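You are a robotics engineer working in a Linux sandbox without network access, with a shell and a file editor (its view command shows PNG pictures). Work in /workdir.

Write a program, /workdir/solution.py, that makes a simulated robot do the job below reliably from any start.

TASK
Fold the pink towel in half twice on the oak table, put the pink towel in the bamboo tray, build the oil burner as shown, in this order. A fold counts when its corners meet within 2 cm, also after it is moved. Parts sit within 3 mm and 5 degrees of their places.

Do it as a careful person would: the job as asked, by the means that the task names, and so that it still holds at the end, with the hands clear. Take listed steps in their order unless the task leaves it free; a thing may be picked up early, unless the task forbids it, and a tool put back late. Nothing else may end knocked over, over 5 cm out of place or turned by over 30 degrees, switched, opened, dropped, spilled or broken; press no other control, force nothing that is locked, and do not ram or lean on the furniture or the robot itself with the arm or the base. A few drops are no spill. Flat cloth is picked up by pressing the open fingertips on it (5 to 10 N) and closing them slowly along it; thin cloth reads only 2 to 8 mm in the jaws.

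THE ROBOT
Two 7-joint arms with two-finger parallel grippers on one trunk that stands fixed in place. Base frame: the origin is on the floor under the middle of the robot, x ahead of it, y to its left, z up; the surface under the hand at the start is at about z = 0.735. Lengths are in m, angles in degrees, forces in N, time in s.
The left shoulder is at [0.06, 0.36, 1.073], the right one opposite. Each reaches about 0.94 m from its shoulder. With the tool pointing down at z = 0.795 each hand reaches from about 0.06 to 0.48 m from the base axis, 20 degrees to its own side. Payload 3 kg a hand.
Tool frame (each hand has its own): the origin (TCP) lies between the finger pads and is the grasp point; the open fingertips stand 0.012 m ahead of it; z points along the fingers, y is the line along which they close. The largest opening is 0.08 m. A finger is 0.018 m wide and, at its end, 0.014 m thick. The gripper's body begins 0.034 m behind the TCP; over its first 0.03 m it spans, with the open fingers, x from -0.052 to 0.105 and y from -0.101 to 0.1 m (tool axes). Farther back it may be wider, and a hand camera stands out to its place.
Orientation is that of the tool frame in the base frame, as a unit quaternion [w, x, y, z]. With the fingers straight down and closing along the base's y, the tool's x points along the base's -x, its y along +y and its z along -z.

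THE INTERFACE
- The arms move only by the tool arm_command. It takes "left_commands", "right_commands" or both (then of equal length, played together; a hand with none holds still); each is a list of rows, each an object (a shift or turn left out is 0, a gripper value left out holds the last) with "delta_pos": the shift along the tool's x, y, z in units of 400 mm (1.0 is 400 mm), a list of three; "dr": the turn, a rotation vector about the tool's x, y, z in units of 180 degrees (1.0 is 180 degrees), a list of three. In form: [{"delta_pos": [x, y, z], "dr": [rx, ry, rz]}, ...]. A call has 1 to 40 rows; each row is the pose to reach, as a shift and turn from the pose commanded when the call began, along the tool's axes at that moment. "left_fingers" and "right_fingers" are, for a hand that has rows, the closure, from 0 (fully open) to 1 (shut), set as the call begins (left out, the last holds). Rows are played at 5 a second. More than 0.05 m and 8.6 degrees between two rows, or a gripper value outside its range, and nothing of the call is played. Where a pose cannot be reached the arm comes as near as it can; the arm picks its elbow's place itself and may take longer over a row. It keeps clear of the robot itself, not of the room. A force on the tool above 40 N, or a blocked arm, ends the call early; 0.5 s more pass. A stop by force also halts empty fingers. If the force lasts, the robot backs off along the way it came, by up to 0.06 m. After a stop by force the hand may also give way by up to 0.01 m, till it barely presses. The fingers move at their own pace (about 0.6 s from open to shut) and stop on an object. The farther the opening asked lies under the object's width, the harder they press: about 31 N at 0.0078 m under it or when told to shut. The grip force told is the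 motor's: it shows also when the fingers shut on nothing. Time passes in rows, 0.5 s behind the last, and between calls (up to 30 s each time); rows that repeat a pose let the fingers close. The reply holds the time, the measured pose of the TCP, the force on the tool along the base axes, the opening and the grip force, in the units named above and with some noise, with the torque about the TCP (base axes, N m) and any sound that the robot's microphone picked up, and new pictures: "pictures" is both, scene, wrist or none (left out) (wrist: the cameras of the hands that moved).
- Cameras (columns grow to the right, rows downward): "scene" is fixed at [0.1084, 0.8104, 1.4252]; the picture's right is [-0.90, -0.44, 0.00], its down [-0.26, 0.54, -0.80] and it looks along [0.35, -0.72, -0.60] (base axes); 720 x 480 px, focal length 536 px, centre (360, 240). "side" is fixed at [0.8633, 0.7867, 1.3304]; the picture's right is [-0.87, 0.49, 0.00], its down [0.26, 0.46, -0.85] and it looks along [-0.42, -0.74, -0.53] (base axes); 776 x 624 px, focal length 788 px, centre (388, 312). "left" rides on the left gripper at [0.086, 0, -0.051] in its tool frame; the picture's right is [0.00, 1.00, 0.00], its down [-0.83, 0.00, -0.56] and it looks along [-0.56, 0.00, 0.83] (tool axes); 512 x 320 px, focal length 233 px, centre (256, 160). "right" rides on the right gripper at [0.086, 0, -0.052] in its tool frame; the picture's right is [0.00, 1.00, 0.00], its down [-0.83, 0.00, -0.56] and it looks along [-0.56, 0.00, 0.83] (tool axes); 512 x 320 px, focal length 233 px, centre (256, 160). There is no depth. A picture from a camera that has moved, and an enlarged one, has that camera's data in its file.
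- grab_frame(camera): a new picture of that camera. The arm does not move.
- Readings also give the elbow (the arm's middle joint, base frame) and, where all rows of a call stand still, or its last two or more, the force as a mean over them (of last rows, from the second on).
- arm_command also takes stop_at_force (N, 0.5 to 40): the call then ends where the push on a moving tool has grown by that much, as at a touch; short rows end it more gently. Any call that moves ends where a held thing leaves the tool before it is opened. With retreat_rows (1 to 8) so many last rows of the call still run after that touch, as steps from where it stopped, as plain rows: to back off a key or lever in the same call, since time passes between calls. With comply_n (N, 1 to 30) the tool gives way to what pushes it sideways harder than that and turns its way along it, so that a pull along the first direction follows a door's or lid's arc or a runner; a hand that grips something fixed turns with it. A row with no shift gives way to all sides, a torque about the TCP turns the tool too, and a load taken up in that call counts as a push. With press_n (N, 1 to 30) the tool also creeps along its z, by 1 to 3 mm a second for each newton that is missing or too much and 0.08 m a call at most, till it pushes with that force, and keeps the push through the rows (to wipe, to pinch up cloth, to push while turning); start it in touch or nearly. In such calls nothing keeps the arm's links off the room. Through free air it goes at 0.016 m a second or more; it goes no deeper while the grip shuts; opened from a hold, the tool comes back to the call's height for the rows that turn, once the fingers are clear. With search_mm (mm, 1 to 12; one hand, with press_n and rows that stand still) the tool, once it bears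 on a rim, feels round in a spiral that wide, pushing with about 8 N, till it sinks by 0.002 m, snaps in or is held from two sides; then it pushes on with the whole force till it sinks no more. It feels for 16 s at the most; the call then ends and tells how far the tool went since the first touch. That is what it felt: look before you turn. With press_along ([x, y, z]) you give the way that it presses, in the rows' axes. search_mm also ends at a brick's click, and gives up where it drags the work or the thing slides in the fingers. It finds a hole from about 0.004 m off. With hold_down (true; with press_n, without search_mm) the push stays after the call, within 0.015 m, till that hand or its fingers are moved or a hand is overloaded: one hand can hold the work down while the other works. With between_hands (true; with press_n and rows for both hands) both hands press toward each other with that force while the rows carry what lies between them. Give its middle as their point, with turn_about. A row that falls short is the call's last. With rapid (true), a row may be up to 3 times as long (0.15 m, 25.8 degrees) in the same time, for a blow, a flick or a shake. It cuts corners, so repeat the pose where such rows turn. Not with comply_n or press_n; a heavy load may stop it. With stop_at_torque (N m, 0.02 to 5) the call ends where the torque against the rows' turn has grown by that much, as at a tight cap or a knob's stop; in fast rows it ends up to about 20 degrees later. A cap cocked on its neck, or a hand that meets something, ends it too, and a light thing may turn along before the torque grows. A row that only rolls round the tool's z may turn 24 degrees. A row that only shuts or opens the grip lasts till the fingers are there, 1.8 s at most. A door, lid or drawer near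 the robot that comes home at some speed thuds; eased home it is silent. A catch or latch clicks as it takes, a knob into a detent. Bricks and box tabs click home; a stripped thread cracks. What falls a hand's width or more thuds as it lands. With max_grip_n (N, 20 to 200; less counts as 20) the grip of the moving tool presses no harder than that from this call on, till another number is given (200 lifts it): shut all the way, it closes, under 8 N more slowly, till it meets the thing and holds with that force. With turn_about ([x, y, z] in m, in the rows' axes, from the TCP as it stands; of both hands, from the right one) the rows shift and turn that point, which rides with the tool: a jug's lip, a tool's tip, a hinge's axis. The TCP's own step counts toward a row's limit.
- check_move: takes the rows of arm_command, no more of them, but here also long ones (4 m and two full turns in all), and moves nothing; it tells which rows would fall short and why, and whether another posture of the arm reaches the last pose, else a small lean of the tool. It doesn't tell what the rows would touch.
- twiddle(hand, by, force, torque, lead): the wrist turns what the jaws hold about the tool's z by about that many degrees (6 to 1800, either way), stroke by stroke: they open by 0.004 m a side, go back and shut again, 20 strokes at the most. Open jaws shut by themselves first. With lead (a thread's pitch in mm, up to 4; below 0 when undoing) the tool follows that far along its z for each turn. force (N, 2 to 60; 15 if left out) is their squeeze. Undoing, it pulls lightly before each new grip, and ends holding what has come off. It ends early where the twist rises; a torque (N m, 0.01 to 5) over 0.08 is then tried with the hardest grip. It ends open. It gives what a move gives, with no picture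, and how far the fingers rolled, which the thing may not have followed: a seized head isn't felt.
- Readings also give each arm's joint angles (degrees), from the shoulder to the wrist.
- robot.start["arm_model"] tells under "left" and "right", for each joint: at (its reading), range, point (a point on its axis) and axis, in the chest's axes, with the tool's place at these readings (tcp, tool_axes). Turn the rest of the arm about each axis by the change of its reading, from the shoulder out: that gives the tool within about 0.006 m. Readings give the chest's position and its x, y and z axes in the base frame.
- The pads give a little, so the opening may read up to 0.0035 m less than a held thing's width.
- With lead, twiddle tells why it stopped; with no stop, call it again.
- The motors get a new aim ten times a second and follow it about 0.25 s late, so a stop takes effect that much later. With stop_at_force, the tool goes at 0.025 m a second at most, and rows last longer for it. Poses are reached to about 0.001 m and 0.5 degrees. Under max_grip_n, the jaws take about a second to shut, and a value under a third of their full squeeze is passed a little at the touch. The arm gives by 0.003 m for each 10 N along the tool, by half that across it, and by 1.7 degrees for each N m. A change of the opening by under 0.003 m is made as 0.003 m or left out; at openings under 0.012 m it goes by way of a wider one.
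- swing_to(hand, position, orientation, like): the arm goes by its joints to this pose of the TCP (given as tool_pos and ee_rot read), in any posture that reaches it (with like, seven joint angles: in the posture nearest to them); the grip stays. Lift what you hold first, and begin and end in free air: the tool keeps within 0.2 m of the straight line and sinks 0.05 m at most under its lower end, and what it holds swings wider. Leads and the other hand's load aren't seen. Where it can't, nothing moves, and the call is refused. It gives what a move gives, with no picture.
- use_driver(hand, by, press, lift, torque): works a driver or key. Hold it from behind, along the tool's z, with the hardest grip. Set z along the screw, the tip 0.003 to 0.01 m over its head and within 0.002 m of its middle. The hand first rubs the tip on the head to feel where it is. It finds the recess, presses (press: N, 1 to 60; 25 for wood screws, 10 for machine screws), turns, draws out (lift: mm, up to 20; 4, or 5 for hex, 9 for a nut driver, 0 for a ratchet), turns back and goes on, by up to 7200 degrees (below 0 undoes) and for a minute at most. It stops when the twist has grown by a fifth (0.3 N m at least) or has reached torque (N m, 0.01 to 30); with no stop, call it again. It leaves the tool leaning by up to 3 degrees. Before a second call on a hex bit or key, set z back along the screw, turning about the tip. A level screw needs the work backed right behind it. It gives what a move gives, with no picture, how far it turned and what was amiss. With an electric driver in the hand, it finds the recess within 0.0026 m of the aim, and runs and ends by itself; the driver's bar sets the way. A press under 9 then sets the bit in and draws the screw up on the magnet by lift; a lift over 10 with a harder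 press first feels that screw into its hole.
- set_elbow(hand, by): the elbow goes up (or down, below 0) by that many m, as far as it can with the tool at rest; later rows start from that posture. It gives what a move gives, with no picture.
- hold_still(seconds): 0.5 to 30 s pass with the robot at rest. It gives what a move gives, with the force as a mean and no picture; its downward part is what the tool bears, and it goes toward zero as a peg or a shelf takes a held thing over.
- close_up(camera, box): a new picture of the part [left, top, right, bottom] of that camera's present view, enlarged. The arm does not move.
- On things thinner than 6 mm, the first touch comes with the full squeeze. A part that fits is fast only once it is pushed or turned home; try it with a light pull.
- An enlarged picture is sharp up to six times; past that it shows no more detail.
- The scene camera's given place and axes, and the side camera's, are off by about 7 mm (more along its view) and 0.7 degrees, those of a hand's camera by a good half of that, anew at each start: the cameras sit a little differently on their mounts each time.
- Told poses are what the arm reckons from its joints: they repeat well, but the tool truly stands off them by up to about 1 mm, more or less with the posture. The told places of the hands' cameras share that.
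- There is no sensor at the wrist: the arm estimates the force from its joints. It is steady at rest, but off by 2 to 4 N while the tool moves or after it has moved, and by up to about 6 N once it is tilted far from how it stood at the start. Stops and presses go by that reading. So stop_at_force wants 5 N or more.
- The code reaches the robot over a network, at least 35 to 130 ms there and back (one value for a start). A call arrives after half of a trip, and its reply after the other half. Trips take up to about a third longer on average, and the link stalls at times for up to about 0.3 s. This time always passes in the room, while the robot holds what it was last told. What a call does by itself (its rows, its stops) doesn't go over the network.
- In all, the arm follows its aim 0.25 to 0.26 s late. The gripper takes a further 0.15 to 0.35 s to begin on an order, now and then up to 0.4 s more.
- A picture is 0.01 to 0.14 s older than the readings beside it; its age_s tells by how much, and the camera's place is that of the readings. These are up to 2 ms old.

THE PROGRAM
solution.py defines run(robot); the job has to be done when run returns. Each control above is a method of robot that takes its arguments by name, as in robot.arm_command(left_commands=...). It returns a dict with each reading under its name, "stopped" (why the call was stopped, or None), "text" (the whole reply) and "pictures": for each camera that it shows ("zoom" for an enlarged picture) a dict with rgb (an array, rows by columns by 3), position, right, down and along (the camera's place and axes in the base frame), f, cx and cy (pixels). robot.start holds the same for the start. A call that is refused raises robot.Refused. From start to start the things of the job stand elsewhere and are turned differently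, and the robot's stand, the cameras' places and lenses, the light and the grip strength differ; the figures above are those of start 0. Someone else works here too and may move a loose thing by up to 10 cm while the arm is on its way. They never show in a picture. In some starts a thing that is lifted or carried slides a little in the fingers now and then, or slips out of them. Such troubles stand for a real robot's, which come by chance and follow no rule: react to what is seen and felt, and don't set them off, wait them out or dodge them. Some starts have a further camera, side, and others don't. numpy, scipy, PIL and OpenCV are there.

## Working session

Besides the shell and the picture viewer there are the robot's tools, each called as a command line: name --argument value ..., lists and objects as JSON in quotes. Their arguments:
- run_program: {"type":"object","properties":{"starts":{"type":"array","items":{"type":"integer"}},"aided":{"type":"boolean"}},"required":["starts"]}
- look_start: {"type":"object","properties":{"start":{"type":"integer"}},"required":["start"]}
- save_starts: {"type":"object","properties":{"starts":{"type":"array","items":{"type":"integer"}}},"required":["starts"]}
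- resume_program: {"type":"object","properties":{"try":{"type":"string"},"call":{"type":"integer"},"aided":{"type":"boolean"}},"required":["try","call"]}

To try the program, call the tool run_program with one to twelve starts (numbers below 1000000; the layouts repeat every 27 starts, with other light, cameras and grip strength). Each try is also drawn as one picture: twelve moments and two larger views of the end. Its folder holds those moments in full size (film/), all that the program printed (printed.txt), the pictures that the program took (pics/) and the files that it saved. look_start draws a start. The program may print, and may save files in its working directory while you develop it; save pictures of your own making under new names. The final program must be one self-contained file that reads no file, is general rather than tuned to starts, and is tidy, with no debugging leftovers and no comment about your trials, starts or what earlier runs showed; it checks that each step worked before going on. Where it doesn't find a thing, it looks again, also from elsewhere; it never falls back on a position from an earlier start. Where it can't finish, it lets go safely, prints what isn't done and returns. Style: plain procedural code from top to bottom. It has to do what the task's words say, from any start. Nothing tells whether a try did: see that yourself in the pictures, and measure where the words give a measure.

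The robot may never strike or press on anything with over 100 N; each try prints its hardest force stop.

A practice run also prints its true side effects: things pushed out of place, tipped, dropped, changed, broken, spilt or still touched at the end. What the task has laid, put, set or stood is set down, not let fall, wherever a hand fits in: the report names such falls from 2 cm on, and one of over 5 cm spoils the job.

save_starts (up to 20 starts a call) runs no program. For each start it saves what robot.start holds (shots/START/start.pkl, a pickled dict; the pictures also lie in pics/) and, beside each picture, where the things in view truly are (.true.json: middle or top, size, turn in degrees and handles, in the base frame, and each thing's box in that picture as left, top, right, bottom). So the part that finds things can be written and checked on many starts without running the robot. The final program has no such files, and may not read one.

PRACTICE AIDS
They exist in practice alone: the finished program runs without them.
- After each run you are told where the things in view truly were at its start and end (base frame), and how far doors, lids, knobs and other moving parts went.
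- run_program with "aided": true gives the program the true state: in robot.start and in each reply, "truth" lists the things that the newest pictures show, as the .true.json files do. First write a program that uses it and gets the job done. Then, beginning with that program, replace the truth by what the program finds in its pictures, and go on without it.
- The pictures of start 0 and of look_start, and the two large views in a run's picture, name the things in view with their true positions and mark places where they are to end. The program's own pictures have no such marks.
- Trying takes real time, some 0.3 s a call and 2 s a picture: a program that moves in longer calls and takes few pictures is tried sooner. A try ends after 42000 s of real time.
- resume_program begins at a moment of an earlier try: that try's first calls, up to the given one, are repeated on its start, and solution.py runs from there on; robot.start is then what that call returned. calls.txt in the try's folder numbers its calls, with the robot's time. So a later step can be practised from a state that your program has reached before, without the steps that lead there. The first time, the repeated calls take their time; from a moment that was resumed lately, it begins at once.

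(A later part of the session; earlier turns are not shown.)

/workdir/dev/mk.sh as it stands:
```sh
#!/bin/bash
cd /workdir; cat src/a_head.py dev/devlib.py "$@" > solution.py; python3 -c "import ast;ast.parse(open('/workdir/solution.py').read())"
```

```bash
cd /workdir && ls && wc -l src/*.py dev/*.py && cat dev/full.sh && cat src/a_head.py src/b_motion.py
```

```text
dev
pics
runs
shots
solution.py
src
start0
tmp
    38 src/a_head.py
   294 src/b_motion.py
   149 src/c_see.py
   202 src/d_fit.py
   123 src/e_survey.py
   213 src/f_parts.py
   344 src/g_towel.py
    15 src/h_main.py
    31 dev/aid.py
    59 dev/b1.py
    83 dev/c0.py
    14 dev/c1.py
     6 dev/calls.py
    24 dev/col.py
    11 dev/devlib.py
    18 dev/e1.py
    33 dev/e10.py
    16 dev/e11.py
    11 dev/e12.py
     9 dev/e13.py
    15 dev/e14.py
    27 dev/e2.py
    20 dev/e3.py
    23 dev/e4.py
    16 dev/e5.py
    23 dev/e6.py
    30 dev/e7.py
    52 dev/e8.py
    23 dev/e9.py
    29 dev/free.py
    64 dev/hooks.py
   137 dev/k1.py
    41 dev/kit.py
    40 dev/lay.py
     1 dev/layouts.py
    52 dev/lib0.py
    17 dev/mont.py
     1 dev/nob.py
    40 dev/off.py
    13 dev/pk.py
    37 dev/room.py
    12 dev/show.py
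    12 dev/t1.py
    13 dev/t10.py
    38 dev/t2.py
    15 dev/t3.py
    21 dev/t4.py
    31 dev/t5.py
    19 dev/t6.py
    12 dev/t7.py
    22 dev/t8.py
    12 dev/t9.py
    20 dev/tab.py
    14 dev/tl.py
    12 dev/x1.py
    29 dev/x2.py
    12 dev/x3.py
    13 dev/x4.py
     8 dev/x5.py
    11 dev/y1.py
  2720 total
#!/bin/bash
cd /workdir; dev/mk.sh src/[b-h]_*.py dev/layouts.py dev/hooks.py "$@"
"""Fold a towel twice, lay it in the bamboo tray, then build the oil burner."""
import cv2
import numpy as np
from scipy import ndimage, optimize, spatial
from scipy.spatial.transform import Rotation

HANDS = ('left', 'right')
SIDE = {'left': 1, 'right': -1}
OTHER = {'left': 'right', 'right': 'left'}
TABLE = 0.735
UP = np.array([0.0, 0.0, 1.0])
ORIGIN = np.zeros(3)
CAMERA = np.array([0.086, 0.0, -0.0515])
CELL = 0.002
TEAL = (-1.3, 2, 0)

# The towel's sides, and how far from its corners it is pinched.
LONG, SHORT, INSET = 0.394, 0.292, 0.02

# Radius and height of each part, the radius where it is gripped, how far under its top the grasp point lies,
# and the mix of red, green and blue in which it is brighter than its surroundings.
PARTS = {
    'tealight': dict(radius=0.019, height=0.016, held=0.019, depth=-0.002, colour=(0, 0, 1)),
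    'chimney': dict(radius=0.029, height=0.068, held=0.029, depth=0.010, colour=TEAL),
    'dish': dict(radius=0.029, height=0.021, held=0.029, depth=0.002, colour=(0, 0, 1)),
    'bottle': dict(radius=0.0125, height=0.061, held=0.010, depth=0.004),
}

ORDER = ('tealight', 'chimney', 'dish', 'bottle', 'bottle')

state = {}
world = {}


class Trouble(Exception):
    """A step that cannot be finished."""


# ---------------------------------------------------------------- geometry

def unit(v):
    v = np.asarray(v, float)
    return v / np.linalg.norm(v)


def at(p, z):
    return np.array([p[0], p[1], z], float)


def heading(degrees):
    return np.array([np.cos(np.radians(degrees)), np.sin(np.radians(degrees)), 0.0])


def bearing(v):
    return np.degrees(np.arctan2(v[1], v[0]))


def apart(a, b):
    return float(np.hypot(a[0] - b[0], a[1] - b[1]))


def down(yaw=0.0, pitch=0.0):
    """Fingers down. At yaw 0 the camera is on the robot's side; at pitch 34 it looks straight down."""
    return Rotation.from_euler('ZY', [yaw, 180 + pitch], degrees=True).as_matrix()


def leaned(R, toward, degrees):
    """The orientation R with the top of the hand leaned toward a level direction."""
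    return Rotation.from_rotvec(np.cross(UP, unit(at(toward, 0))) * np.radians(degrees)).as_matrix() @ R


def yaw_of(hand, R):
    """The hand's yaw, counted within the range of its wrist."""
    middle = -60 * SIDE[hand]
    return middle + (bearing(R[:, 1]) - 90 - middle + 180) % 360 - 180


def ring(centre, radius, count=16):
    angles = np.linspace(0, 2 * np.pi, count, endpoint=False)
    return np.asarray(centre, float) + radius * np.stack([np.cos(angles), np.sin(angles), 0 * angles], 1)


def outline(corners, count=20):
    return np.concatenate([np.linspace(a, b, count, endpoint=False)
                           for a, b in zip(corners, np.roll(corners, -1, 0))])


def rectangle(centre, yaw, length, width):
    u, v = heading(yaw) * length / 2, heading(yaw + 90) * width / 2
    return np.asarray(centre, float) + np.array([u + v, -u + v, -u - v, u - v])


def inside(points, centre, yaw, length, width):
    """How far points lie inside a rectangle; below 0 outside it."""
    offset = np.asarray(points)[..., :2] - centre[:2]
    return np.minimum(length / 2 - np.abs(offset @ heading(yaw)[:2]), width / 2 - np.abs(offset @ heading(yaw + 90)[:2]))


# ---------------------------------------------------------------- moving

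def call(name, **arguments):
    reply = getattr(state['robot'], name)(**arguments)
    if 'left_tool_pos' in reply:
        state['now'] = reply
    return reply


def pose(hand):
    w, x, y, z = state['now'][hand + '_ee_rot']
    return np.array(state['now'][hand + '_tool_pos']), Rotation.from_quat([x, y, z, w]).as_matrix()


def gap(hand):
    return state['now'][hand + '_finger_gap']


def arrived(hand, p, R):
    p0, R0 = pose(hand)
    return np.linalg.norm(p - p0) < 0.004 and Rotation.from_matrix(R0.T @ R).magnitude() < np.radians(2)


def play(paths, openings=None, **options):
    """Play a list of poses for each hand. True if nothing stopped them and the last one was reached."""
    count = len(next(iter(paths.values())))
    for first in range(0, count, 40):
        arguments = dict(options)
        for hand, path in paths.items():
            p0, R0 = pose(hand)
            arguments[hand + '_commands'] = [
                {'delta_pos': (R0.T @ (p - p0) / 0.4).tolist(),
                 'dr': (Rotation.from_matrix(R0.T @ R).as_rotvec() / np.pi).tolist()}
                for p, R in path[first:first + 40]]
            if openings and hand in openings:
                arguments[hand + '_fingers'] = float(np.clip(1 - openings[hand] / 0.08, 0, 1))
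        reply = call('arm_command', **arguments)
        log_reply(reply, options)  # DEV
        ends = {hand: path[:first + 40][-1] for hand, path in paths.items()}
        if reply['stopped'] or ('press_n' not in options and not all(arrived(hand, *ends[hand]) for hand in ends)):
            return False
    return True


def between(hand, a, b, share):
    """The pose part way from a to b; the wrist turns the way that its range allows."""
    yaws = [yaw_of(hand, R) for R in (a[1], b[1])]
    tilts = [Rotation.from_matrix(down(yaw).T @ R).as_rotvec() for yaw, R in zip(yaws, (a[1], b[1]))]
    tilt = Rotation.from_rotvec(tilts[0] + (tilts[1] - tilts[0]) * share).as_matrix()
    return a[0] + (b[0] - a[0]) * share, down(yaws[0] + (yaws[1] - yaws[0]) * share) @ tilt


def move(*stops, step=0.045, rest=0, openings=None, **options):
    """Go along straight lines through stops, each a dict of hand: (position, orientation)."""
    last = {hand: pose(hand) for hand in stops[0]}
    paths = {hand: [] for hand in last}
    for stop in stops:
        count = 1
        for hand, (p, R) in stop.items():
            half = between(hand, last[hand], (p, R), 0.5)[1]
            turn = sum(np.degrees(Rotation.from_matrix(half.T @ end).magnitude()) for end in (last[hand][1], R))
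            count = max(count, int(np.ceil(max(np.linalg.norm(p - last[hand][0]) / step, turn / 7.8))))
        for hand in stop:
            paths[hand] += [between(hand, last[hand], stop[hand], (k + 1) / count) for k in range(count)]
        last = stop
    return play({hand: path + path[-1:] * rest for hand, path in paths.items()}, openings, **options)


def stay(hands, rows=1, openings=None, **options):
    return play({hand: [pose(hand)] * rows for hand in hands}, openings, **options)


def shoulder(hand):
    return np.array([0.06, 0.36 * SIDE[hand], 1.073])


def arm_shape(hand, p, R):
    """With the elbow up: the distance from the shoulder to the wrist, and how far the wrist is bent (degrees)."""
    flange = p - 0.207 * R[:, 2] - shoulder(hand)
    out = unit(at(flange, 0))
    wrist = flange - 0.088 * unit(out - (out @ R[:, 2]) * R[:, 2])
    span = np.linalg.norm(wrist)
    dip = np.arccos(min(1, (span ** 2 + 0.0476) / (0.7856 * span))) - np.arcsin(wrist[2] / span)
    return span, 78 - np.degrees(dip + np.arcsin(out @ R[:, 2]))


def strain(hand, p, R):
    """How far a pose lies outside the arm's easy range (m); 0 within it."""
    span, bend = arm_shape(hand, p, R)
    turn = SIDE[hand] * (yaw_of(hand, R) - bearing(p - shoulder(hand)))
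    return max(0, 0.245 - span, span - 0.70, (-12 - bend) / 1000, (turn - 105) / 1000, (-195 - turn) / 1000)


def parking(hand):
    return np.array([0.52, 0.46 * SIDE[hand], 1.1]), down(-60 * SIDE[hand])


def crossing_room(hand, goal, z, points, load):
    """The least room that the hand and the part in it have on the way to a goal at the height z.

    Turning the hand far with a nearly straight wrist winds the forearm up, and counts as a lack of room."""
    ends = [(at(p, max(p[2], z)), R) for p, R in (pose(hand), goal)]
    turn = abs(yaw_of(hand, goal[1]) - yaw_of(hand, ends[0][1]))
    room = 1.0
    for share in np.linspace(0, 1, 21)[1:-1]:
        p, R = between(hand, *ends, share)
        room = min(room, clearance(p, R, gap(hand), points), 0.015 + (arm_shape(hand, p, R)[1] - min(35, turn / 2)) / 4000)
        if load:
            shape = PARTS[load['kind']]
            high = points[(points[:, 2] > p[2] - shape['height'] - 0.012) & (points[:, 2] < p[2])]
            room = min(room, np.linalg.norm((high - p)[:, :2], axis=1).min(initial=1) - shape['radius'])
    return room


def cross_over(goals, height, openings=None, rest=0, load=None):
    """Rise to this height, or higher if something is in the way, cross over and come down to the goals."""
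    if 'bamboo' in world:
        points = obstacles(load)
        height = max(np.arange(height, 1.1, 0.015), default=height,
                     key=lambda z: min(0.015, *(crossing_room(hand, goals[hand], z, points, load) for hand in goals)))
    up, over = {}, {}
    for hand, (p, R) in goals.items():
        p0, R0 = pose(hand)
        up[hand] = at(p0, max(p0[2], height)), R0
        over[hand] = at(p, max(p[2], height)), R
    stops = [stop for stop, before in ((up, {h: pose(h) for h in goals}), (over, up), (goals, over))
             if stop is over or any(np.linalg.norm(stop[h][0] - before[h][0]) > 0.001 for h in goals)]
    return move(*stops, step=0.03 if load else 0.045, openings=openings, rest=rest)


def unwind(hand):
    """Take an arm up into free air and swing it back into its usual posture."""
    for _ in range(15):
        p, R = pose(hand)
        if p[2] > 0.93:
            break
        out = unit(at(p - shoulder(hand), 0))
        if state['now'][hand + '_joint angles'][5] < -20 and p[2] > 0.8:
            R = leaned(R, -out, 7)
        move({hand: (p + 0.025 * out * (arm_shape(hand, p, R)[0] < 0.25) + 0.04 * UP, R)})
    home = np.array([0.6, 0.28 * SIDE[hand], 1.12])
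    cross_over({hand: (home, down())}, 1.05)
    note_joints('unwind', hand)  # DEV
    try:
        call('swing_to', hand=hand, position=home.tolist(), orientation=[0, 0, 1, 0], like=state['robot'].start[hand + '_joint angles'])
    except state['robot'].Refused:
        pass
    note_joints('  to', hand)  # DEV


def travel(goals, height=0.92, openings=None, rest=0, load=None):
    """Cross over to the goals. Empty hands that fall short are unwound and try once more."""
    if cross_over(goals, height, openings, rest, load):
        return True
    if load or state['now']['stopped']:
        return False
    for hand in goals:
        unwind(hand)
    return cross_over(goals, height, openings, rest)


def rise(hands, by):
    return move({hand: (pose(hand)[0] + UP * by, pose(hand)[1]) for hand in hands}, step=0.025)


def wound_up(hand):
    joints = state['now'][hand + '_joint angles']
    return abs(joints[2]) > 45 or abs(joints[4]) > 80


def park(*hands):
    away = [hand for hand in hands if np.linalg.norm(pose(hand)[0] - parking(hand)[0]) > 0.02]
    for hand in away:
        if wound_up(hand):
            unwind(hand)
        travel({hand: parking(hand)}, 0.95)


# ---------------------------------------------------------------- keeping clear

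def leaflet_points(margin=0.0):
    """Points on the face of the leaflet, which leans back from its foot."""
    centre, yaw = world['leaflet']
    foot = centre + np.linspace(-0.21 - margin, 0.21 + margin, 30)[:, None] * heading(yaw + 90)
    return np.concatenate([foot + rise * (UP + 0.45 * heading(yaw)) for rise in np.arange(0, 0.28 + margin, 0.015)])


def obstacles(skip=None):
    """Points on everything that a hand must not touch."""
    front, middle = world['front'], world['middle']
    heights = np.arange(0.75, 1.25, 0.03)
    points = [[(front - 0.01, y, z) for y in middle + np.arange(0.59, 0.85, 0.03) for z in heights],
              [(x, middle + 0.59, z) for x in front - np.arange(0.01, 0.3, 0.03) for z in heights],
              outline(rectangle(*world['bamboo'], 0.28, 0.226), 30)]
    for z in heights[:12]:
        points += [ring((0.06, y, z), 0.09) for y in (0.36, -0.36)]
    points += [leaflet_points(), world.get('heap', np.empty((0, 3)))]
    if 'tray' in world:
        points.append(outline(rectangle(*world['tray'], 0.268, 0.218), 30))
    if 'base' in world:
        points.append(base_outline(*world['base']))
    for part in world.get('parts', []):
        if part is not skip:
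            shape = PARTS[part['kind']]
            points += [ring(part['foot'] + UP * shape['height'] * share, shape['radius']) for share in (0.4, 0.7, 1)]
    return np.concatenate(points)


def clearance(p, R, opening, points):
    """The least distance from the hand at this pose to the points and to the table."""
    inner = opening / 2
    boxes = np.array([
        [(-0.009, inner, -0.012), (0.009, inner + 0.014, 0.012)],
        [(-0.011, inner, -0.04), (0.011, inner + 0.026, -0.012)],
        [(-0.052, 0, -0.11), (0.035, 0.101, -0.034)],
        [(0.0, 0, -0.11), (0.11, 0.025, -0.034)],
        [(-0.08, 0, -0.3), (0.08, 0.08, -0.11)]])
    local = (points - p) @ R
    local = local[np.abs(local).max(1) < 0.33]
    local[:, 1] = np.abs(local[:, 1])
    outside = np.maximum(np.maximum(boxes[:, :1] - local, local - boxes[:, 1:]), 0)
    lowest = min(p[2] + R[2] @ (x, y, -0.034) for x, y in ((-0.052, 0.1), (-0.052, -0.1), (0.11, 0.025), (0.11, -0.025)))
    return min(np.linalg.norm(outside, axis=2).min(initial=1.0), lowest - TABLE)


def base_outline(centre, yaw, count=12):
    """Points round the top edge of the burner's base."""
    u, v = heading(yaw), heading(yaw + 90)
    angles = np.linspace(-np.pi / 2, np.pi / 2, count)[:, None]
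    half = np.concatenate([0.045 * u + 0.04 * (np.cos(angles) * u + np.sin(angles) * v),
                           np.linspace(0.04, -0.04, count // 2)[:, None] * u + 0.04 * v])
    return centre + np.concatenate([half, -half])
```

```bash
cd /workdir && cat src/g_towel.py
```

```text
# ---------------------------------------------------------------- handling the towel

def choose_place():
    """Choose where the towel's near hem lies while it is folded: beside the bamboo tray, as near as the arms allow."""
    middle = world['bamboo'][0][1] + 0.128 + LONG / 2
    asides = np.abs([middle + SIDE[hand] * (LONG / 2 - INSET) - shoulder(hand)[1] for hand in HANDS])
    ends = np.maximum(world['front'] + 0.025, 0.06 + np.sqrt(np.maximum(0, 0.335 ** 2 - asides ** 2)))
    left, right = np.maximum(ends, ends.max() - 0.045)
    world['place'] = np.array([(left + right) / 2, middle, TABLE]), bearing((LONG - 2 * INSET, right - left))


def fold_place(depth=0.0, aside=0.0, z=TABLE):
    """A point behind and to the left of the middle of that hem."""
    origin, yaw = world['place']
    return at(origin + depth * heading(yaw) + aside * heading(yaw + 90), z)


def see_towel(near, distance, name, z=TABLE + 0.003):
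    """The towel's whole outline, looking from farther off or from elsewhere where need be."""
    for _ in range(4):
        edge, whole = towel_outline(look_at('right', near, distance, name), z)
        if whole:
            return edge
        near = fold_place(0.15) if edge is None else edge.mean(0)
        distance = min(distance + 0.06, 0.48)
    if edge is None:
        raise Trouble('the towel was not found')
    return edge


def across(direction, near_yaw):
    """The orientation, nearest to a yaw, in which the fingers close along a direction."""
    return down(near_yaw + (bearing(direction) - near_yaw) % 180 - 90)


def gripping(hands):
    return all(gap(hand) > 0.0015 for hand in hands)


def marks_near(edge, p):
    return edge[np.linalg.norm((edge - p)[:, :2], axis=1) < 0.03]


def press_on(hand, p, R, opening, force, marks):
    """Press the open fingers down at p, shifted as a close look shows these marks of the outline to be.

    False, with the hand in the air, if the outline is no longer there or the wrist has wound itself up."""
    if not travel({hand: (at(p, 0.81), R)}, 0.86, {hand: opening}, rest=1):
        return False
    edge = towel_outline(snap(hand, 'hover'), marks[0, 2])[0]
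    if edge is None:
        return False
    tree, shift = spatial.cKDTree(edge), np.zeros(3)
    for _ in range(15):
        misses, nearest = tree.query(marks + shift)
        shift = (edge[nearest] - marks).mean(0)
    note_shift(hand, shift, misses)  # DEV
    if np.linalg.norm(shift) > 0.025 or np.median(misses) > 0.006:
        return False
    move({hand: (at(p + shift, 0.785), R)})
    move({hand: (p + shift + UP * 0.004, R)}, step=0.003, stop_at_force=8)
    stay([hand], 3, press_n=force)
    note_joints('', hand, 45)  # DEV
    if abs(state['now'][hand + '_joint angles'][4]) < 80:
        return True
    unwind(hand)
    return False


def pinch_edge(hand, p, out, R, marks, opening=0.04, lean=5, beyond=0.005):
    """Take flat cloth by its edge at p: the inner finger pins it while the outer one scoops the edge up against it."""
    if not press_on(hand, at(p - (opening / 2 - beyond) * out, 0.751), leaned(R, out, lean), opening, 6, marks):
        return False
    stroke = (opening - 0.012) / 3.2
    for k in (1, 2, 3):
        p, R = pose(hand)
        play({hand: [(p - out * stroke * share, R) for share in (0.25, 0.5)]}, {hand: opening - k * stroke}, press_n=6)
    stay([hand], 1, {hand: 0}, press_n=6, max_grip_n=200)
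    note_grip('edge', hand)  # DEV
    return gripping([hand])


def bite(hand, p, R, opening, marks):
    """Take a corner of cloth between fingers that stand on the table on both sides of it."""
    if not press_on(hand, at(p, 0.748), R, opening, 5, marks):
        return False
    for step in np.arange(opening - 0.015, 0.025, -0.015):
        stay([hand], 1, {hand: step}, press_n=5)
    stay([hand], 1, {hand: 0}, press_n=5, max_grip_n=200)
    note_grip('bite', hand)  # DEV
    return gripping([hand])


def release(hands, opening=0.05):
    stay(hands, 1, dict.fromkeys(hands, opening))
    rise(hands, 0.08)


def slide_towel(edge, corner):
    """Press on the towel near a corner that no hand has room for and drag it toward the free middle of the table."""
    points, contour = obstacles(), edge[:, :2].astype(np.float32)
    spots = [at(p + share * (edge.mean(0) - p), 0.755) for p in edge[::5] for share in (0.2, 0.35, 0.5, 0.75)]
    spots = [p for p in spots if cv2.pointPolygonTest(contour, tuple(p[:2]), True) > 0.02 and apart(p, corner) > 0.04]
    for p in sorted(spots, key=lambda p: apart(p, corner)):
        for R in (down(yaw) for yaw in (0, 30, -30, 60, 90)):
            if on_table(p, 0.02) and strain('right', p, R) == 0 and clearance(p, R, 0.03, points) > 0.006:
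                park('left')
                travel({'right': (at(p, 0.81), R)}, 0.88, {'right': 0.03})
                move({'right': (at(p, 0.75), R)}, step=0.003, stop_at_force=6)
                stay(['right'], 3, press_n=4)
                way = unit(fold_place(0.11) - at(corner, TABLE))
                move({'right': (pose('right')[0] + 0.07 * way, R)}, step=0.012, press_n=4)
                rise(['right'], 0.08)
                return
    raise Trouble('the towel lies where no hand gets at it')


def plan_corner(hand, corner, flat, turn, points):
    """How a hand takes a corner: whether by an edge pinch, and the orientations for taking and for holding it."""
    tip, hem, side = corner
    hold = down(turn - 90 * SIDE[hand])
    for pinch in (flat, not flat):
        inward = hem if pinch else unit(hem + side)
        take, p = across(np.cross(inward, UP), turn - 90 * SIDE[hand]), tip + INSET * inward
        if on_table(p) and all(strain(hand, at(p, 0.79), R) < 0.01 and clearance(at(p, z), R, 0.05, points) > 0.002
                               for R, z in ((take, 0.752), (hold, 0.764))):
            return pinch, take, hold
    return None


def plan_hem(edge, spread):
    """The corners of the likeliest hem that both hands have room for, each with its plan.

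    If there is no such hem, the towel is drawn away from what is in the way and None is returned."""
    points, quality, blocked = obstacles(), dict(outline_corners(edge)), []
    pairs = hem_pairs(edge)
    if spread:
        pairs = sorted(((score - 3 * (edge[i, 0] + edge[j, 0]) / 2, i, j) for score, i, j in pairs), reverse=True)
    for score, first, second in pairs:
        if score < pairs[0][0] - (1.0 if spread else 0.3):
            break
        (a, a_hem, a_side), (b, b_side, b_hem) = corner_at(edge, first), corner_at(edge, second)
        ends = sorted([((a, a_hem, a_side), quality[first]), ((b, b_hem, b_side), quality[second])], key=lambda end: -end[0][0][1])
        chord = unit(ends[0][0][0] - ends[1][0][0])
        plans = {}
        for hand, (corner, sharp) in zip(HANDS, ends):
            flat = spread and sharp > 0.8 and abs(corner[1] @ chord) > 0.9
            plan = plan_corner(hand, corner, flat, bearing(chord) - 90, points)
            if plan:
                plans[hand] = corner, *plan
            else:
                blocked.append(corner[0])
        note_hem(score, a, b, [plan[1] for plan in plans.values()], quality[first], quality[second], plans)  # DEV
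        if len(plans) == 2 and apart(a, b) > 0.21:
            return plans
    slide_towel(edge, blocked[0] if blocked else max(edge, key=lambda p: apart(p, fold_place(0.11))))
    return None


def take_hem(edge, plans):
    """Take the two corners of a hem, one after the other."""
    park('right')
    for hand, ((tip, hem, side), pinch, take, hold) in plans.items():
        marks, out = marks_near(edge, tip), -unit(side - (side @ hem) * hem)
        for depth in (0.018, 0.013, 0.028):
            if pinch:
                taken = pinch_edge(hand, tip + INSET * hem, out, take, marks)
            else:
                taken = bite(hand, tip + depth * unit(hem + side), take, 2 * depth + 0.018, marks)
            if taken or pose(hand)[0][2] > 0.8:
                break
            release([hand])
        if not taken:
            return False
        if not pinch:
            move({hand: (pose(hand)[0] + UP * 0.012, hold)})
    return gripping(HANDS)


def both_hands(depth, half, z, aside=0.0):
    """Both hands over the folding place with the towel between them, this far behind its near edge."""
    return {hand: (fold_place(depth, aside + SIDE[hand] * half, z), down(world['place'][1] - 90 * SIDE[hand])) for hand in HANDS}


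def hang_towel():
    """Lift the towel till it hangs free and draw its hem straight. Returns half the hands' distance; None after a slip."""
    half = min(apart(pose('left')[0], pose('right')[0]) / 2, LONG / 2 - INSET) - 0.008
    lifted = {hand: (at(pose(hand)[0], 0.8), pose(hand)[1]) for hand in HANDS}
    if not (move(lifted, both_hands(0.1, half, 0.95), both_hands(0.1, half, 1.07), step=0.035) and gripping(HANDS)):
        return None
    taut = not move(both_hands(0.1, LONG / 2 - INSET, 1.07), step=0.002, stop_at_force=5)
    note_grip('taut', 'left')  # DEV
    return apart(pose('left')[0], pose('right')[0]) / 2 - 0.003 * taut if gripping(HANDS) else None


def put_back():
    """After a slip, lay down on the table what a hand still holds."""
    holding = [hand for hand in HANDS if gripping([hand])]
    if len(holding) == 1 and pose(holding[0])[0][2] > 0.86:
        hand = holding[0]
        travel({OTHER[hand]: parking(OTHER[hand])}, 0.95, {OTHER[hand]: 0.08})
        move({hand: both_hands(0.12, -0.1, 1.12)[hand]}, {hand: both_hands(0.12, 0.17, 0.8)[hand]}, step=0.03)
    if holding:
        move({hand: (at(pose(hand)[0], 0.775), pose(hand)[1]) for hand in holding}, step=0.02)
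    release(HANDS)


def lay_half(half, aside):
    """Drag the lower half of the hanging towel onto the table, so that its free hem trails flat toward the robot."""
    way = ((-0.045, 1.024), (-0.005, 1.005), (0.045, 0.965), (0.165, 0.92), (0.186, 0.875))
    return (move(both_hands(0, half, 1.09, aside), both_hands(-0.045, half, 1.09, aside), step=0.03, rest=3)
            and move(*(both_hands(depth, half, z, aside) for depth, z in way), step=0.02) and gripping(HANDS))


def lay_rest(half, aside):
    far = min(0.26, ((leaflet_points() - fold_place()) @ heading(world['place'][1])).min() - 0.11)
    move(both_hands(far, half, 0.82, aside), both_hands(far, half, 0.78, aside), step=0.025)
    release(HANDS)


def free_corners():
    """The two corners of the hem that lies on the table, as the hands' cameras see them; None unless it lies flat."""
    corners = [corner_near(towel_outline(snap(hand, 'half'))[0], fold_place(0.01, SIDE[hand] * LONG / 2), 0.05)
               for hand in HANDS]
    note_half(corners)  # DEV
    if any(corner is None for corner in corners) or abs(apart(corners[0][0], corners[1][0]) - LONG) > 0.012:
        return None
    return corners[0][0], corners[1][0]


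def fold_over(half, left, right):
    """Bring the held hem down on the one that lies on the table, let go and stroke it home."""
    along = unit(left - right)
    back = np.cross(along, UP)

    def hem(short, z):
        return {hand: (at((left + right) / 2 + SIDE[hand] * half * along + short * back, z), across(back, -90 * SIDE[hand]))
                for hand in HANDS}

    if not (move(hem(0.13, 0.862), hem(0.08, 0.815), hem(0.03, 0.772), step=0.02) and gripping(HANDS)):
        put_back()
        return False
    move(hem(0.022, 0.77), hem(0.015, 0.768), step=0.008, openings=dict.fromkeys(HANDS, 0.032))
    move(hem(-0.03, 0.772), step=0.012)
    move(hem(-0.03, 0.8), hem(0.03, 0.86))
    return True


def measures(edge, length, width):
    """Whether an outline is that of a neat rectangle of this size."""
    _, sides, fill = box_of(edge)
    note_box(sides, fill)  # DEV
    return -0.015 < sides[0] - length < 0.04 and -0.015 < sides[1] - width < 0.025 and fill > 0.86


def fold_once(edge):
    """Take the towel by a hem and hang it up; fold it if it hangs straight, else lay it out. True after a fold."""
    plans = plan_hem(edge, signed_area(edge) > 0.65 * LONG * SHORT)
    if plans is None:
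        return False
    if not take_hem(edge, plans):
        release(HANDS)
        return False
    half = hang_towel()
    straight = half is not None and half > LONG / 2 - INSET - 0.008 and all(plan[1] for plan in plans.values())
    aside = 0 if straight else 0.015
    for _ in range(2 if straight else 1):
        if half is None or not lay_half(half, aside):
            put_back()
            return False
        corners = straight and free_corners()
        if corners:
            return fold_over(half, *corners)
    lay_rest(half, aside)
    return False


def fold_again(edge):
    """Take the strip by its left end, draw it clear of the bamboo tray and lay that end on the other one."""
    hand = 'right'
    corner, _, _, left = box_of(edge)[0]
    along = unit(left - corner)
    back, R = np.cross(along, UP), across(along, 0)

    def room(spot):
        within = inside(spot + np.linspace(-0.05, 0.021, 12)[:, None] * along, *world['tray'], 0.27, 0.22)
        return min(0.014, max(-within.max(), within.min() - 0.005))

    spots = [edge[np.argmin(np.linalg.norm((edge - left - depth * back)[:, :2], axis=1))]
             for depth in (0.07, 0.065, 0.075, 0.06, 0.08, 0.055, 0.085, 0.05)]
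    spot = max(spots, key=room)
    depth = (spot - corner) @ back
    note_spot(depth, room(spot))  # DEV

    def end(short, z):
        return {hand: (at(corner + depth * back + short * along, z), R)}

    if not (pinch_edge(hand, spot, along, R, marks_near(edge, spot), 0.044, 8, 0.007) and gap(hand) > 0.0055):
        release([hand])
        return False
    draw = max(0, world['bamboo'][0][1] + 0.158 - corner[1])
    p, corner = pose(hand)[0], corner + draw * along
    if not (move({hand: (at(p, 0.772), R)}, {hand: (at(p + draw * along, 0.775), R)}, step=0.01)
            and move(end(0.3, 0.86), end(0.19, 0.915), step=0.025, rest=1) and gripping([hand])):
        release([hand])
        return False
    seen = corner_near(towel_outline(snap(hand, 'top'), TABLE + 0.006)[0], corner, 0.03)
    note_top(seen, corner)  # DEV
    if seen:
        corner = seen[0]
    move(end(0.11, 0.85), end(0.045, 0.782), step=0.02)
    move(end(0.035, 0.78), end(0.015, 0.778), end(-0.03, 0.782), end(-0.04, 0.84), step=0.015, openings={hand: 0.04})
    return True


def put_in_tray(edge):
    """Bite the corner where all four layers end and draw the folded towel into the tray, turning it to fit."""
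    hand, (centre, _) = 'right', world['bamboo']
    tip, ahead, behind = corner_near(edge, box_of(edge)[0][0], 0.05)
    inward = unit(ahead + behind)
    p, R = at(tip + 0.031 * inward, 0.748), across(np.cross(inward, UP), bearing(inward))
    if bite(hand, p, R, 0.08, marks_near(edge, tip)) and move({hand: (at(pose(hand)[0], 0.795), R)}, step=0.01):
        way = ((-0.115, 0.125, 0.805, 70), (-0.065, 0.06, 0.805, 115), (0.0, -0.005, 0.8, 135), (0.08, -0.05, 0.77, 135))
        move(*({hand: (at(centre + (x, y, 0), z), down(yaw))} for x, y, z, yaw in way), step=0.015)
    release([hand], 0.07)


def fold_towel():
    folds = 0
    for _ in range(14):
        if folds == 0:
            folds += fold_once(see_towel(fold_place(0.125), 0.39, 'spread'))
        elif folds == 1:
            edge = see_towel(fold_place(0.07), 0.3, 'strip', TABLE + 0.006)
            if not measures(edge, LONG, SHORT / 2):
                break
            folds += fold_again(edge)
        else:
            edge = see_towel(fold_place(0.05, -0.07), 0.27, 'packet', TABLE + 0.012)
            measures(edge, LONG / 2, SHORT / 2)
            put_in_tray(edge)
            measures(see_towel(world['bamboo'][0], 0.3, 'tray', TABLE + 0.017), LONG / 2, SHORT / 2)
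            return
    raise Trouble('the towel is not folded')
```

```bash
cd /workdir && cat src/c_see.py src/e_survey.py src/h_main.py
```

```text
# ---------------------------------------------------------------- cameras

def project(view, points):
    d = np.asarray(points, float) - view['position']
    depth = np.maximum(d @ view['along'], 1e-3)
    return np.stack([view['cx'] + view['f'] * (d @ view['right']) / depth,
                     view['cy'] + view['f'] * (d @ view['down']) / depth], -1)


def rays(view, pixels):
    pixels = np.asarray(pixels, float)
    return (view['along'] + (pixels[..., :1] - view['cx']) / view['f'] * view['right']
            + (pixels[..., 1:] - view['cy']) / view['f'] * view['down'])


def locate(view, pixels, z):
    """Where the rays through these pixels meet the level z."""
    ray = rays(view, pixels)
    return view['position'] + ray * (z - view['position'][2]) / np.minimum(ray[..., 2:], -1e-3)


def sample(image, pixels):
    """The image's values at pixels (any shape by 2); NaN outside it."""
    flat = np.asarray(pixels, np.float32).reshape(-1, 2) - 0.5
    count = len(flat)
    grid = np.pad(flat, ((0, -count % 512), (0, 0))).reshape(-1, 512, 2)
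    values = cv2.remap(image, grid, None, cv2.INTER_LINEAR, borderValue=(np.nan,) * 4)
    return values.reshape(-1, *image.shape[2:])[:count].reshape(*np.shape(pixels)[:-1], *image.shape[2:])


def fill_hull(mask, view, points):
    cv2.fillConvexPoly(mask, cv2.convexHull(project(view, points).round().astype(np.int32)), 1)


def finger_mask(view):
    """The pixels that the fingers hide."""
    p, R = view['tool']
    mask = np.zeros(view['rgb'].shape[:2], np.uint8)
    for side in (-1, 1):
        corners = [(x * wide, side * (view['gap'] / 2 + y), z) for z, wide, thick in ((0.013, 0.0105, 0.0155), (-0.04, 0.014, 0.03))
                   for x in (-1, 1) for y in (-0.0015, thick)]
        fill_hull(mask, view, p + np.array(corners) @ R.T)
    return mask > 0


def on_table(points, margin=0.0):
    depth, across = points[..., 0] - world['front'], points[..., 1] - world['middle']
    return (depth > margin) & (depth < 0.68 - margin) & (np.abs(across) < 0.6 - margin)


def pixel_grid(view):
    rows, columns = view['rgb'].shape[:2]
    return np.stack(np.meshgrid(np.arange(columns) + 0.5, np.arange(rows) + 0.5), -1)


# ---------------------------------------------------------------- seeing the towel

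def pinkness(view):
    r, g, b = cv2.split(cv2.GaussianBlur(view['rgb'].astype(np.float32), (0, 0), 0.8))
    return (r - g - 1.3 * np.abs(g - b)) / (r + 30)


def towel_mask(view):
    pink = pinkness(view)
    pink[~on_table(locate(view, pixel_grid(view), TABLE), -0.05)] = -1
    core = ndimage.binary_opening(pink > 0.13, iterations=2)
    loose = ndimage.binary_opening(pink > 0.03)
    labels, count = ndimage.label(loose)
    if not core.any():
        return core
    loose = ndimage.binary_fill_holes(labels == 1 + np.argmax(ndimage.sum(core, labels, range(1, count + 1))))
    level = ndimage.maximum_filter(ndimage.median_filter(pink, 3), 7) / 2 - 0.04
    return loose & (ndimage.binary_erosion(loose, iterations=3) | (pink > level))


def towel_outline(view, z=TABLE + 0.003):
    """The towel's outline, counter-clockwise in steps of 2 mm, or None; also whether all of it is in view."""
    mask = towel_mask(view)
    if mask.sum() < 300:
        return None, False
    hidden = finger_mask(view)
    hidden[[0, -1]] = hidden[:, [0, -1]] = True
    whole = not (ndimage.binary_dilation(mask, iterations=2) & hidden).any()
    fine = cv2.resize(cv2.GaussianBlur(mask.astype(np.float32), (0, 0), 0.7), None, fx=3, fy=3) > 0.45
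    contour = max(cv2.findContours(fine.astype(np.uint8), cv2.RETR_EXTERNAL, cv2.CHAIN_APPROX_NONE)[0], key=len)
    points = locate(view, (contour[:, 0] + 0.5) / 3, z)
    points = ndimage.uniform_filter1d(points, 7, axis=0, mode='wrap')
    if signed_area(points) < 0:
        points = points[::-1]
    run = np.r_[0, np.cumsum(np.linalg.norm(np.diff(points, axis=0), axis=1))]
    steps = np.arange(0, run[-1], 0.002)
    return np.stack([np.interp(steps, run, points[:, k]) for k in range(3)], 1), whole


def signed_area(points):
    x, y = points[:, 0], points[:, 1]
    return float(x @ np.roll(y, -1) - y @ np.roll(x, -1)) / 2


def outline_corners(edge):
    """Convex corners of an outline as (index, how much like a corner of flat cloth it is)."""
    def turn(reach):
        a, b = edge - np.roll(edge, reach, 0), np.roll(edge, -reach, 0) - edge
        return np.degrees(np.arctan2(a[:, 0] * b[:, 1] - a[:, 1] * b[:, 0], (a * b).sum(1)))

    near, far = turn(5), turn(16)
    peaks = np.nonzero((near + far == ndimage.maximum_filter1d(near + far, 31, mode='wrap')) & (far > 40))[0]
    return [(i, min(near[i], far[i], 80) / 80 - max(0, abs(near[i] - far[i]) - 12) / 80 - max(0, far[i] - 110) / 60) for i in peaks]


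def corner_at(edge, index):
    """The tip of a corner, where its two sides meet, and the directions of the next side and the one before."""
    sides = [edge[(index + way * np.arange(3, 18)) % len(edge)] for way in (1, -1)]
    ahead, behind = (unit(side[8:].mean(0) - side[:7].mean(0)) for side in sides)
    middles = [side.mean(0) for side in sides]
    run = np.linalg.lstsq(np.stack([ahead, -behind], 1), middles[1] - middles[0], rcond=None)[0][0]
    tip = middles[0] + run * ahead
    return (tip if apart(tip, edge[index]) < 0.008 else edge[index]), ahead, behind


def corner_near(edge, guess, reach):
    """The outline's corner that is nearest to a guess, or None."""
    corners = [] if edge is None else [index for index, _ in outline_corners(edge) if apart(edge[index], guess) < reach]
    return corner_at(edge, min(corners, key=lambda index: apart(edge[index], guess))) if corners else None


def box_of(edge):
    """The smallest rectangle round an outline (corners from the near right on), its sides and how full it is."""
    corners = cv2.boxPoints(cv2.minAreaRect(edge[:, :2].astype(np.float32) * 1000)) / 1000
    corners = np.array(sorted((at(p, TABLE) for p in corners), key=lambda p: bearing(p - at(corners.mean(0), TABLE))))
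    sides = sorted(apart(corners[1], corners[k]) for k in (0, 2))
    return corners, sides[::-1], signed_area(edge) / np.prod(sides)


def hem_pairs(edge):
    """Pairs of corners that may end one hem, the likeliest first, as (score, first index, second index)."""
    corners, pairs = outline_corners(edge), []
    for i, first in corners:
        for j, second in corners:
            run = np.roll(edge, -i, 0)[:(j - i) % len(edge) + 1]
            length = apart(edge[i], edge[j])
            if 0.15 < length < 0.42:
                bulge = np.abs(np.cross(run - edge[i], unit(edge[j] - edge[i]))[:, 2]).max()
                detour = len(run) * 0.002 / length - 1
                across = abs(edge[i, 1] - edge[j, 1])
                pairs.append((first + second + 2 * length + 4 * across - 12 * bulge - 2 * detour, i, j))
    return sorted(pairs, reverse=True)


# ---------------------------------------------------------------- looking

def placed(hand, picture, tool):
    return dict(mounted(picture, tool, state[hand + ' mount']), gap=gap(hand))


def snap(hand, name=''):
    view = placed(hand, call('grab_frame', camera=hand)['pictures'][hand], pose(hand))
    keep(name, hand, view)  # DEV
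    return view


def look_at(hand, target, distance, name='', yaws=(0, -30, 30, -60, 60, -90, 90)):
    """Take a picture from above, with the target clear of the fingers."""
    park(OTHER[hand])
    points, stands = obstacles(), []
    for yaw in yaws:
        for pitch in (21, 30, 10, 40, 0, -10, -20):
            R = down(yaw, pitch)
            p = target - R @ (distance * unit([-0.365, 0, 0.931]) + CAMERA)
            stands.append((strain(hand, p, R) + max(0, 0.02 - clearance(p, R, 0.08, points)), len(stands), p, R))
    travel({hand: min(stands)[2:]}, 0.9, rest=1)
    return snap(hand, name)


def survey():
    """Calibrate the hands' cameras and find the table, the leaflet and the bamboo tray."""
    shots = [(hand, state['now']['pictures'][hand], pose(hand)) for hand in HANDS]
    for enough, stands in ((0.7, ((0.62, 0.3, 30), (0.52, 0.25, 5), (0.42, 0.33, 30))),
                           (0.4, ((0.48, 0.42, 35), (0.55, 0.18, 20), (0.68, 0.22, 0)))):
        for x, y, pitch in stands:
            travel({hand: (np.array([x, y * SIDE[hand], 1.12]), down(0, pitch)) for hand in HANDS}, 1.05, rest=2)
            shots += [(hand, call('grab_frame', camera=hand)['pictures'][hand], pose(hand)) for hand in HANDS]
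        for hand in HANDS:
            state[hand + ' mount'] = np.median([fit_mount(picture, gap(hand))[0] for by, picture, _ in shots if by == hand], 0)
        views = [placed(*shot) for shot in shots]
        for (hand, _, _), view in zip(shots, views): keep('survey', hand, view)  # DEV
        world.clear()
        edge, _, table = find_shape(views, (1, 0, 0), TABLE, table_edges)
        world.update(front=edge[0], middle=edge[1])
        foot, yaw, leaflet = find_shape(views, (-0.7, 0, 1), TABLE, leaflet_edge, np.arange(-24, 25, 1.5))
        world['leaflet'] = foot, yaw
        centre, yaw, bamboo = find_shape(views, (0.3, 0.4, 0.3), TABLE + 0.02, bamboo_edges, np.arange(-9, 10, 3))
        world['bamboo'] = centre, yaw
        note_survey(table, leaflet, bamboo)  # DEV
        if table > 0.4 and leaflet > enough and bamboo > 0.3:
            return
    raise Trouble('the table, the leaflet or the bamboo tray was not found')


def level_at(p):
    """The height of what a loose part stands on."""
    return TABLE + 0.004 * (inside(p, *world['tray'], 0.27, 0.22) > 0)


def amber_map(views):
    """How much of a bottle's amber glass is seen above each place on the table."""
    maps = []
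    for view in views:
        r, g, b = cv2.split(cv2.GaussianBlur(view['rgb'].astype(np.float32), (0, 0), 0.6))
        amber = np.clip(np.minimum(6 * (r - 1.45 * g), 12 * (g - 1.1 * b)) / (r + 20), 0, 1)
        amber *= on_table(locate(view, pixel_grid(view), TABLE), -0.008) & ~ndimage.binary_dilation(towel_mask(view), iterations=4)
        amber[hidden_mask(view)] = np.nan
        maps += [ndimage.maximum_filter(ndimage.gaussian_filter(sample(amber, project(view, table_map(z))), 1.5, truncate=2), 5)
                 for z in (0.745, 0.758, 0.772)]
    return seen_mean(np.array(maps))


def likeliest_part(views, kind, taken):
    """The likeliest place of a kind of part, away from those taken, and its score."""
    shape, grid = PARTS[kind], table_map(TABLE)
    if kind == 'bottle':
        hints = amber_map(views)
    else:
        rim = circle(ORIGIN, shape['radius'])
        hints = match(from_above(views, shape['colour'], TABLE + 0.002 + shape['height']), lambda yaw: rim)[0]
    hints[~on_table(grid) | (inside(grid, *world['bamboo'], 0.284, 0.23) > -0.015)] = 0
    fits = [(grid[0, 0], 0)]
    for _ in range(5):
        cell = np.unravel_index(np.argmax(hints), hints.shape)
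        guess = at(grid[cell], level_at(grid[cell]))
        fits += [(foot, score * np.sqrt(max(hints[cell], 0))) for foot, score in (fit_part(view, kind, guess, 0.012) for view in views)
                 if all(apart(foot, part['foot']) > PARTS[part['kind']]['radius'] + 0.01 for part in taken)]
        hints[np.linalg.norm(grid - grid[cell], axis=2) < 0.03] = 0
    return max(fits, key=lambda fit: fit[1])


def move_base(centre, yaw):
    """Note a new place of the base; the parts that are built in go with it."""
    before, was = world.get('base', (centre, yaw))
    turn = (yaw - was + 90) % 180 - 90
    for part in world['parts']:
        if part['built']:
            part['foot'] = centre + Rotation.from_euler('z', turn, degrees=True).apply(part['foot'] - before)
    world['base'] = centre, was + turn


def find_parts():
    """Find the parts tray, the base and all the parts that are not yet built in."""
    built = [part for part in world.get('parts', []) if part['built']]
    missing = sorted(ORDER[len(built):], key=lambda kind: -PARTS[kind]['radius'])
    park('right')
    views = []
    for stands in (((0.2, 0.42), (0.32, 0.42), (0.32, 0.15), (0.2, 0.15)), ((0.1, 0.0), (0.38, 0.0), (0.38, 0.3), (0.1, 0.3))):
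        world['parts'] = list(built)
        for depth, across in stands:
            p = np.array([np.clip(world['front'] + depth, 0.42, 0.66), world['middle'] + across, 1.04])
            travel({'left': (p, down(0, 30))}, 1.04, {'left': 0.08}, rest=2)
            views.append(snap('left', 'parts'))
        *world['tray'], tray = find_shape(views, (-1, 0, 0.5), TABLE + 0.009, tray_edges, np.arange(-90, 90, 2))
        centre, yaw, base = find_shape(views, TEAL, TABLE + 0.018, lambda yaw: base_edges(ORIGIN, yaw), np.arange(-90, 90, 3))
        move_base(centre, yaw)
        scores = [tray, base]
        for kind in missing:
            foot, score = likeliest_part(views, kind, world['parts'])
            world['parts'].append(dict(kind=kind, foot=foot, built=False))
            scores.append(score)
        note_parts(scores)  # DEV
        if min(scores) > 0.3:
            return
    raise Trouble('not all parts of the oil burner were found')


def run(robot):
    state.update(robot=robot, now=robot.start)
    try:
        survey()
        choose_place()
        find_parts()
        heap = see_towel(fold_place(0.15), 0.38, 'heap')
        world['heap'] = np.concatenate([heap[::3] + UP * z for z in (0.005, 0.025)])
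        make_room()
        del world['heap']
        fold_towel()
        build_burner()
    except Trouble as trouble:
        print('Not done:', trouble)
    park(*HANDS)
```

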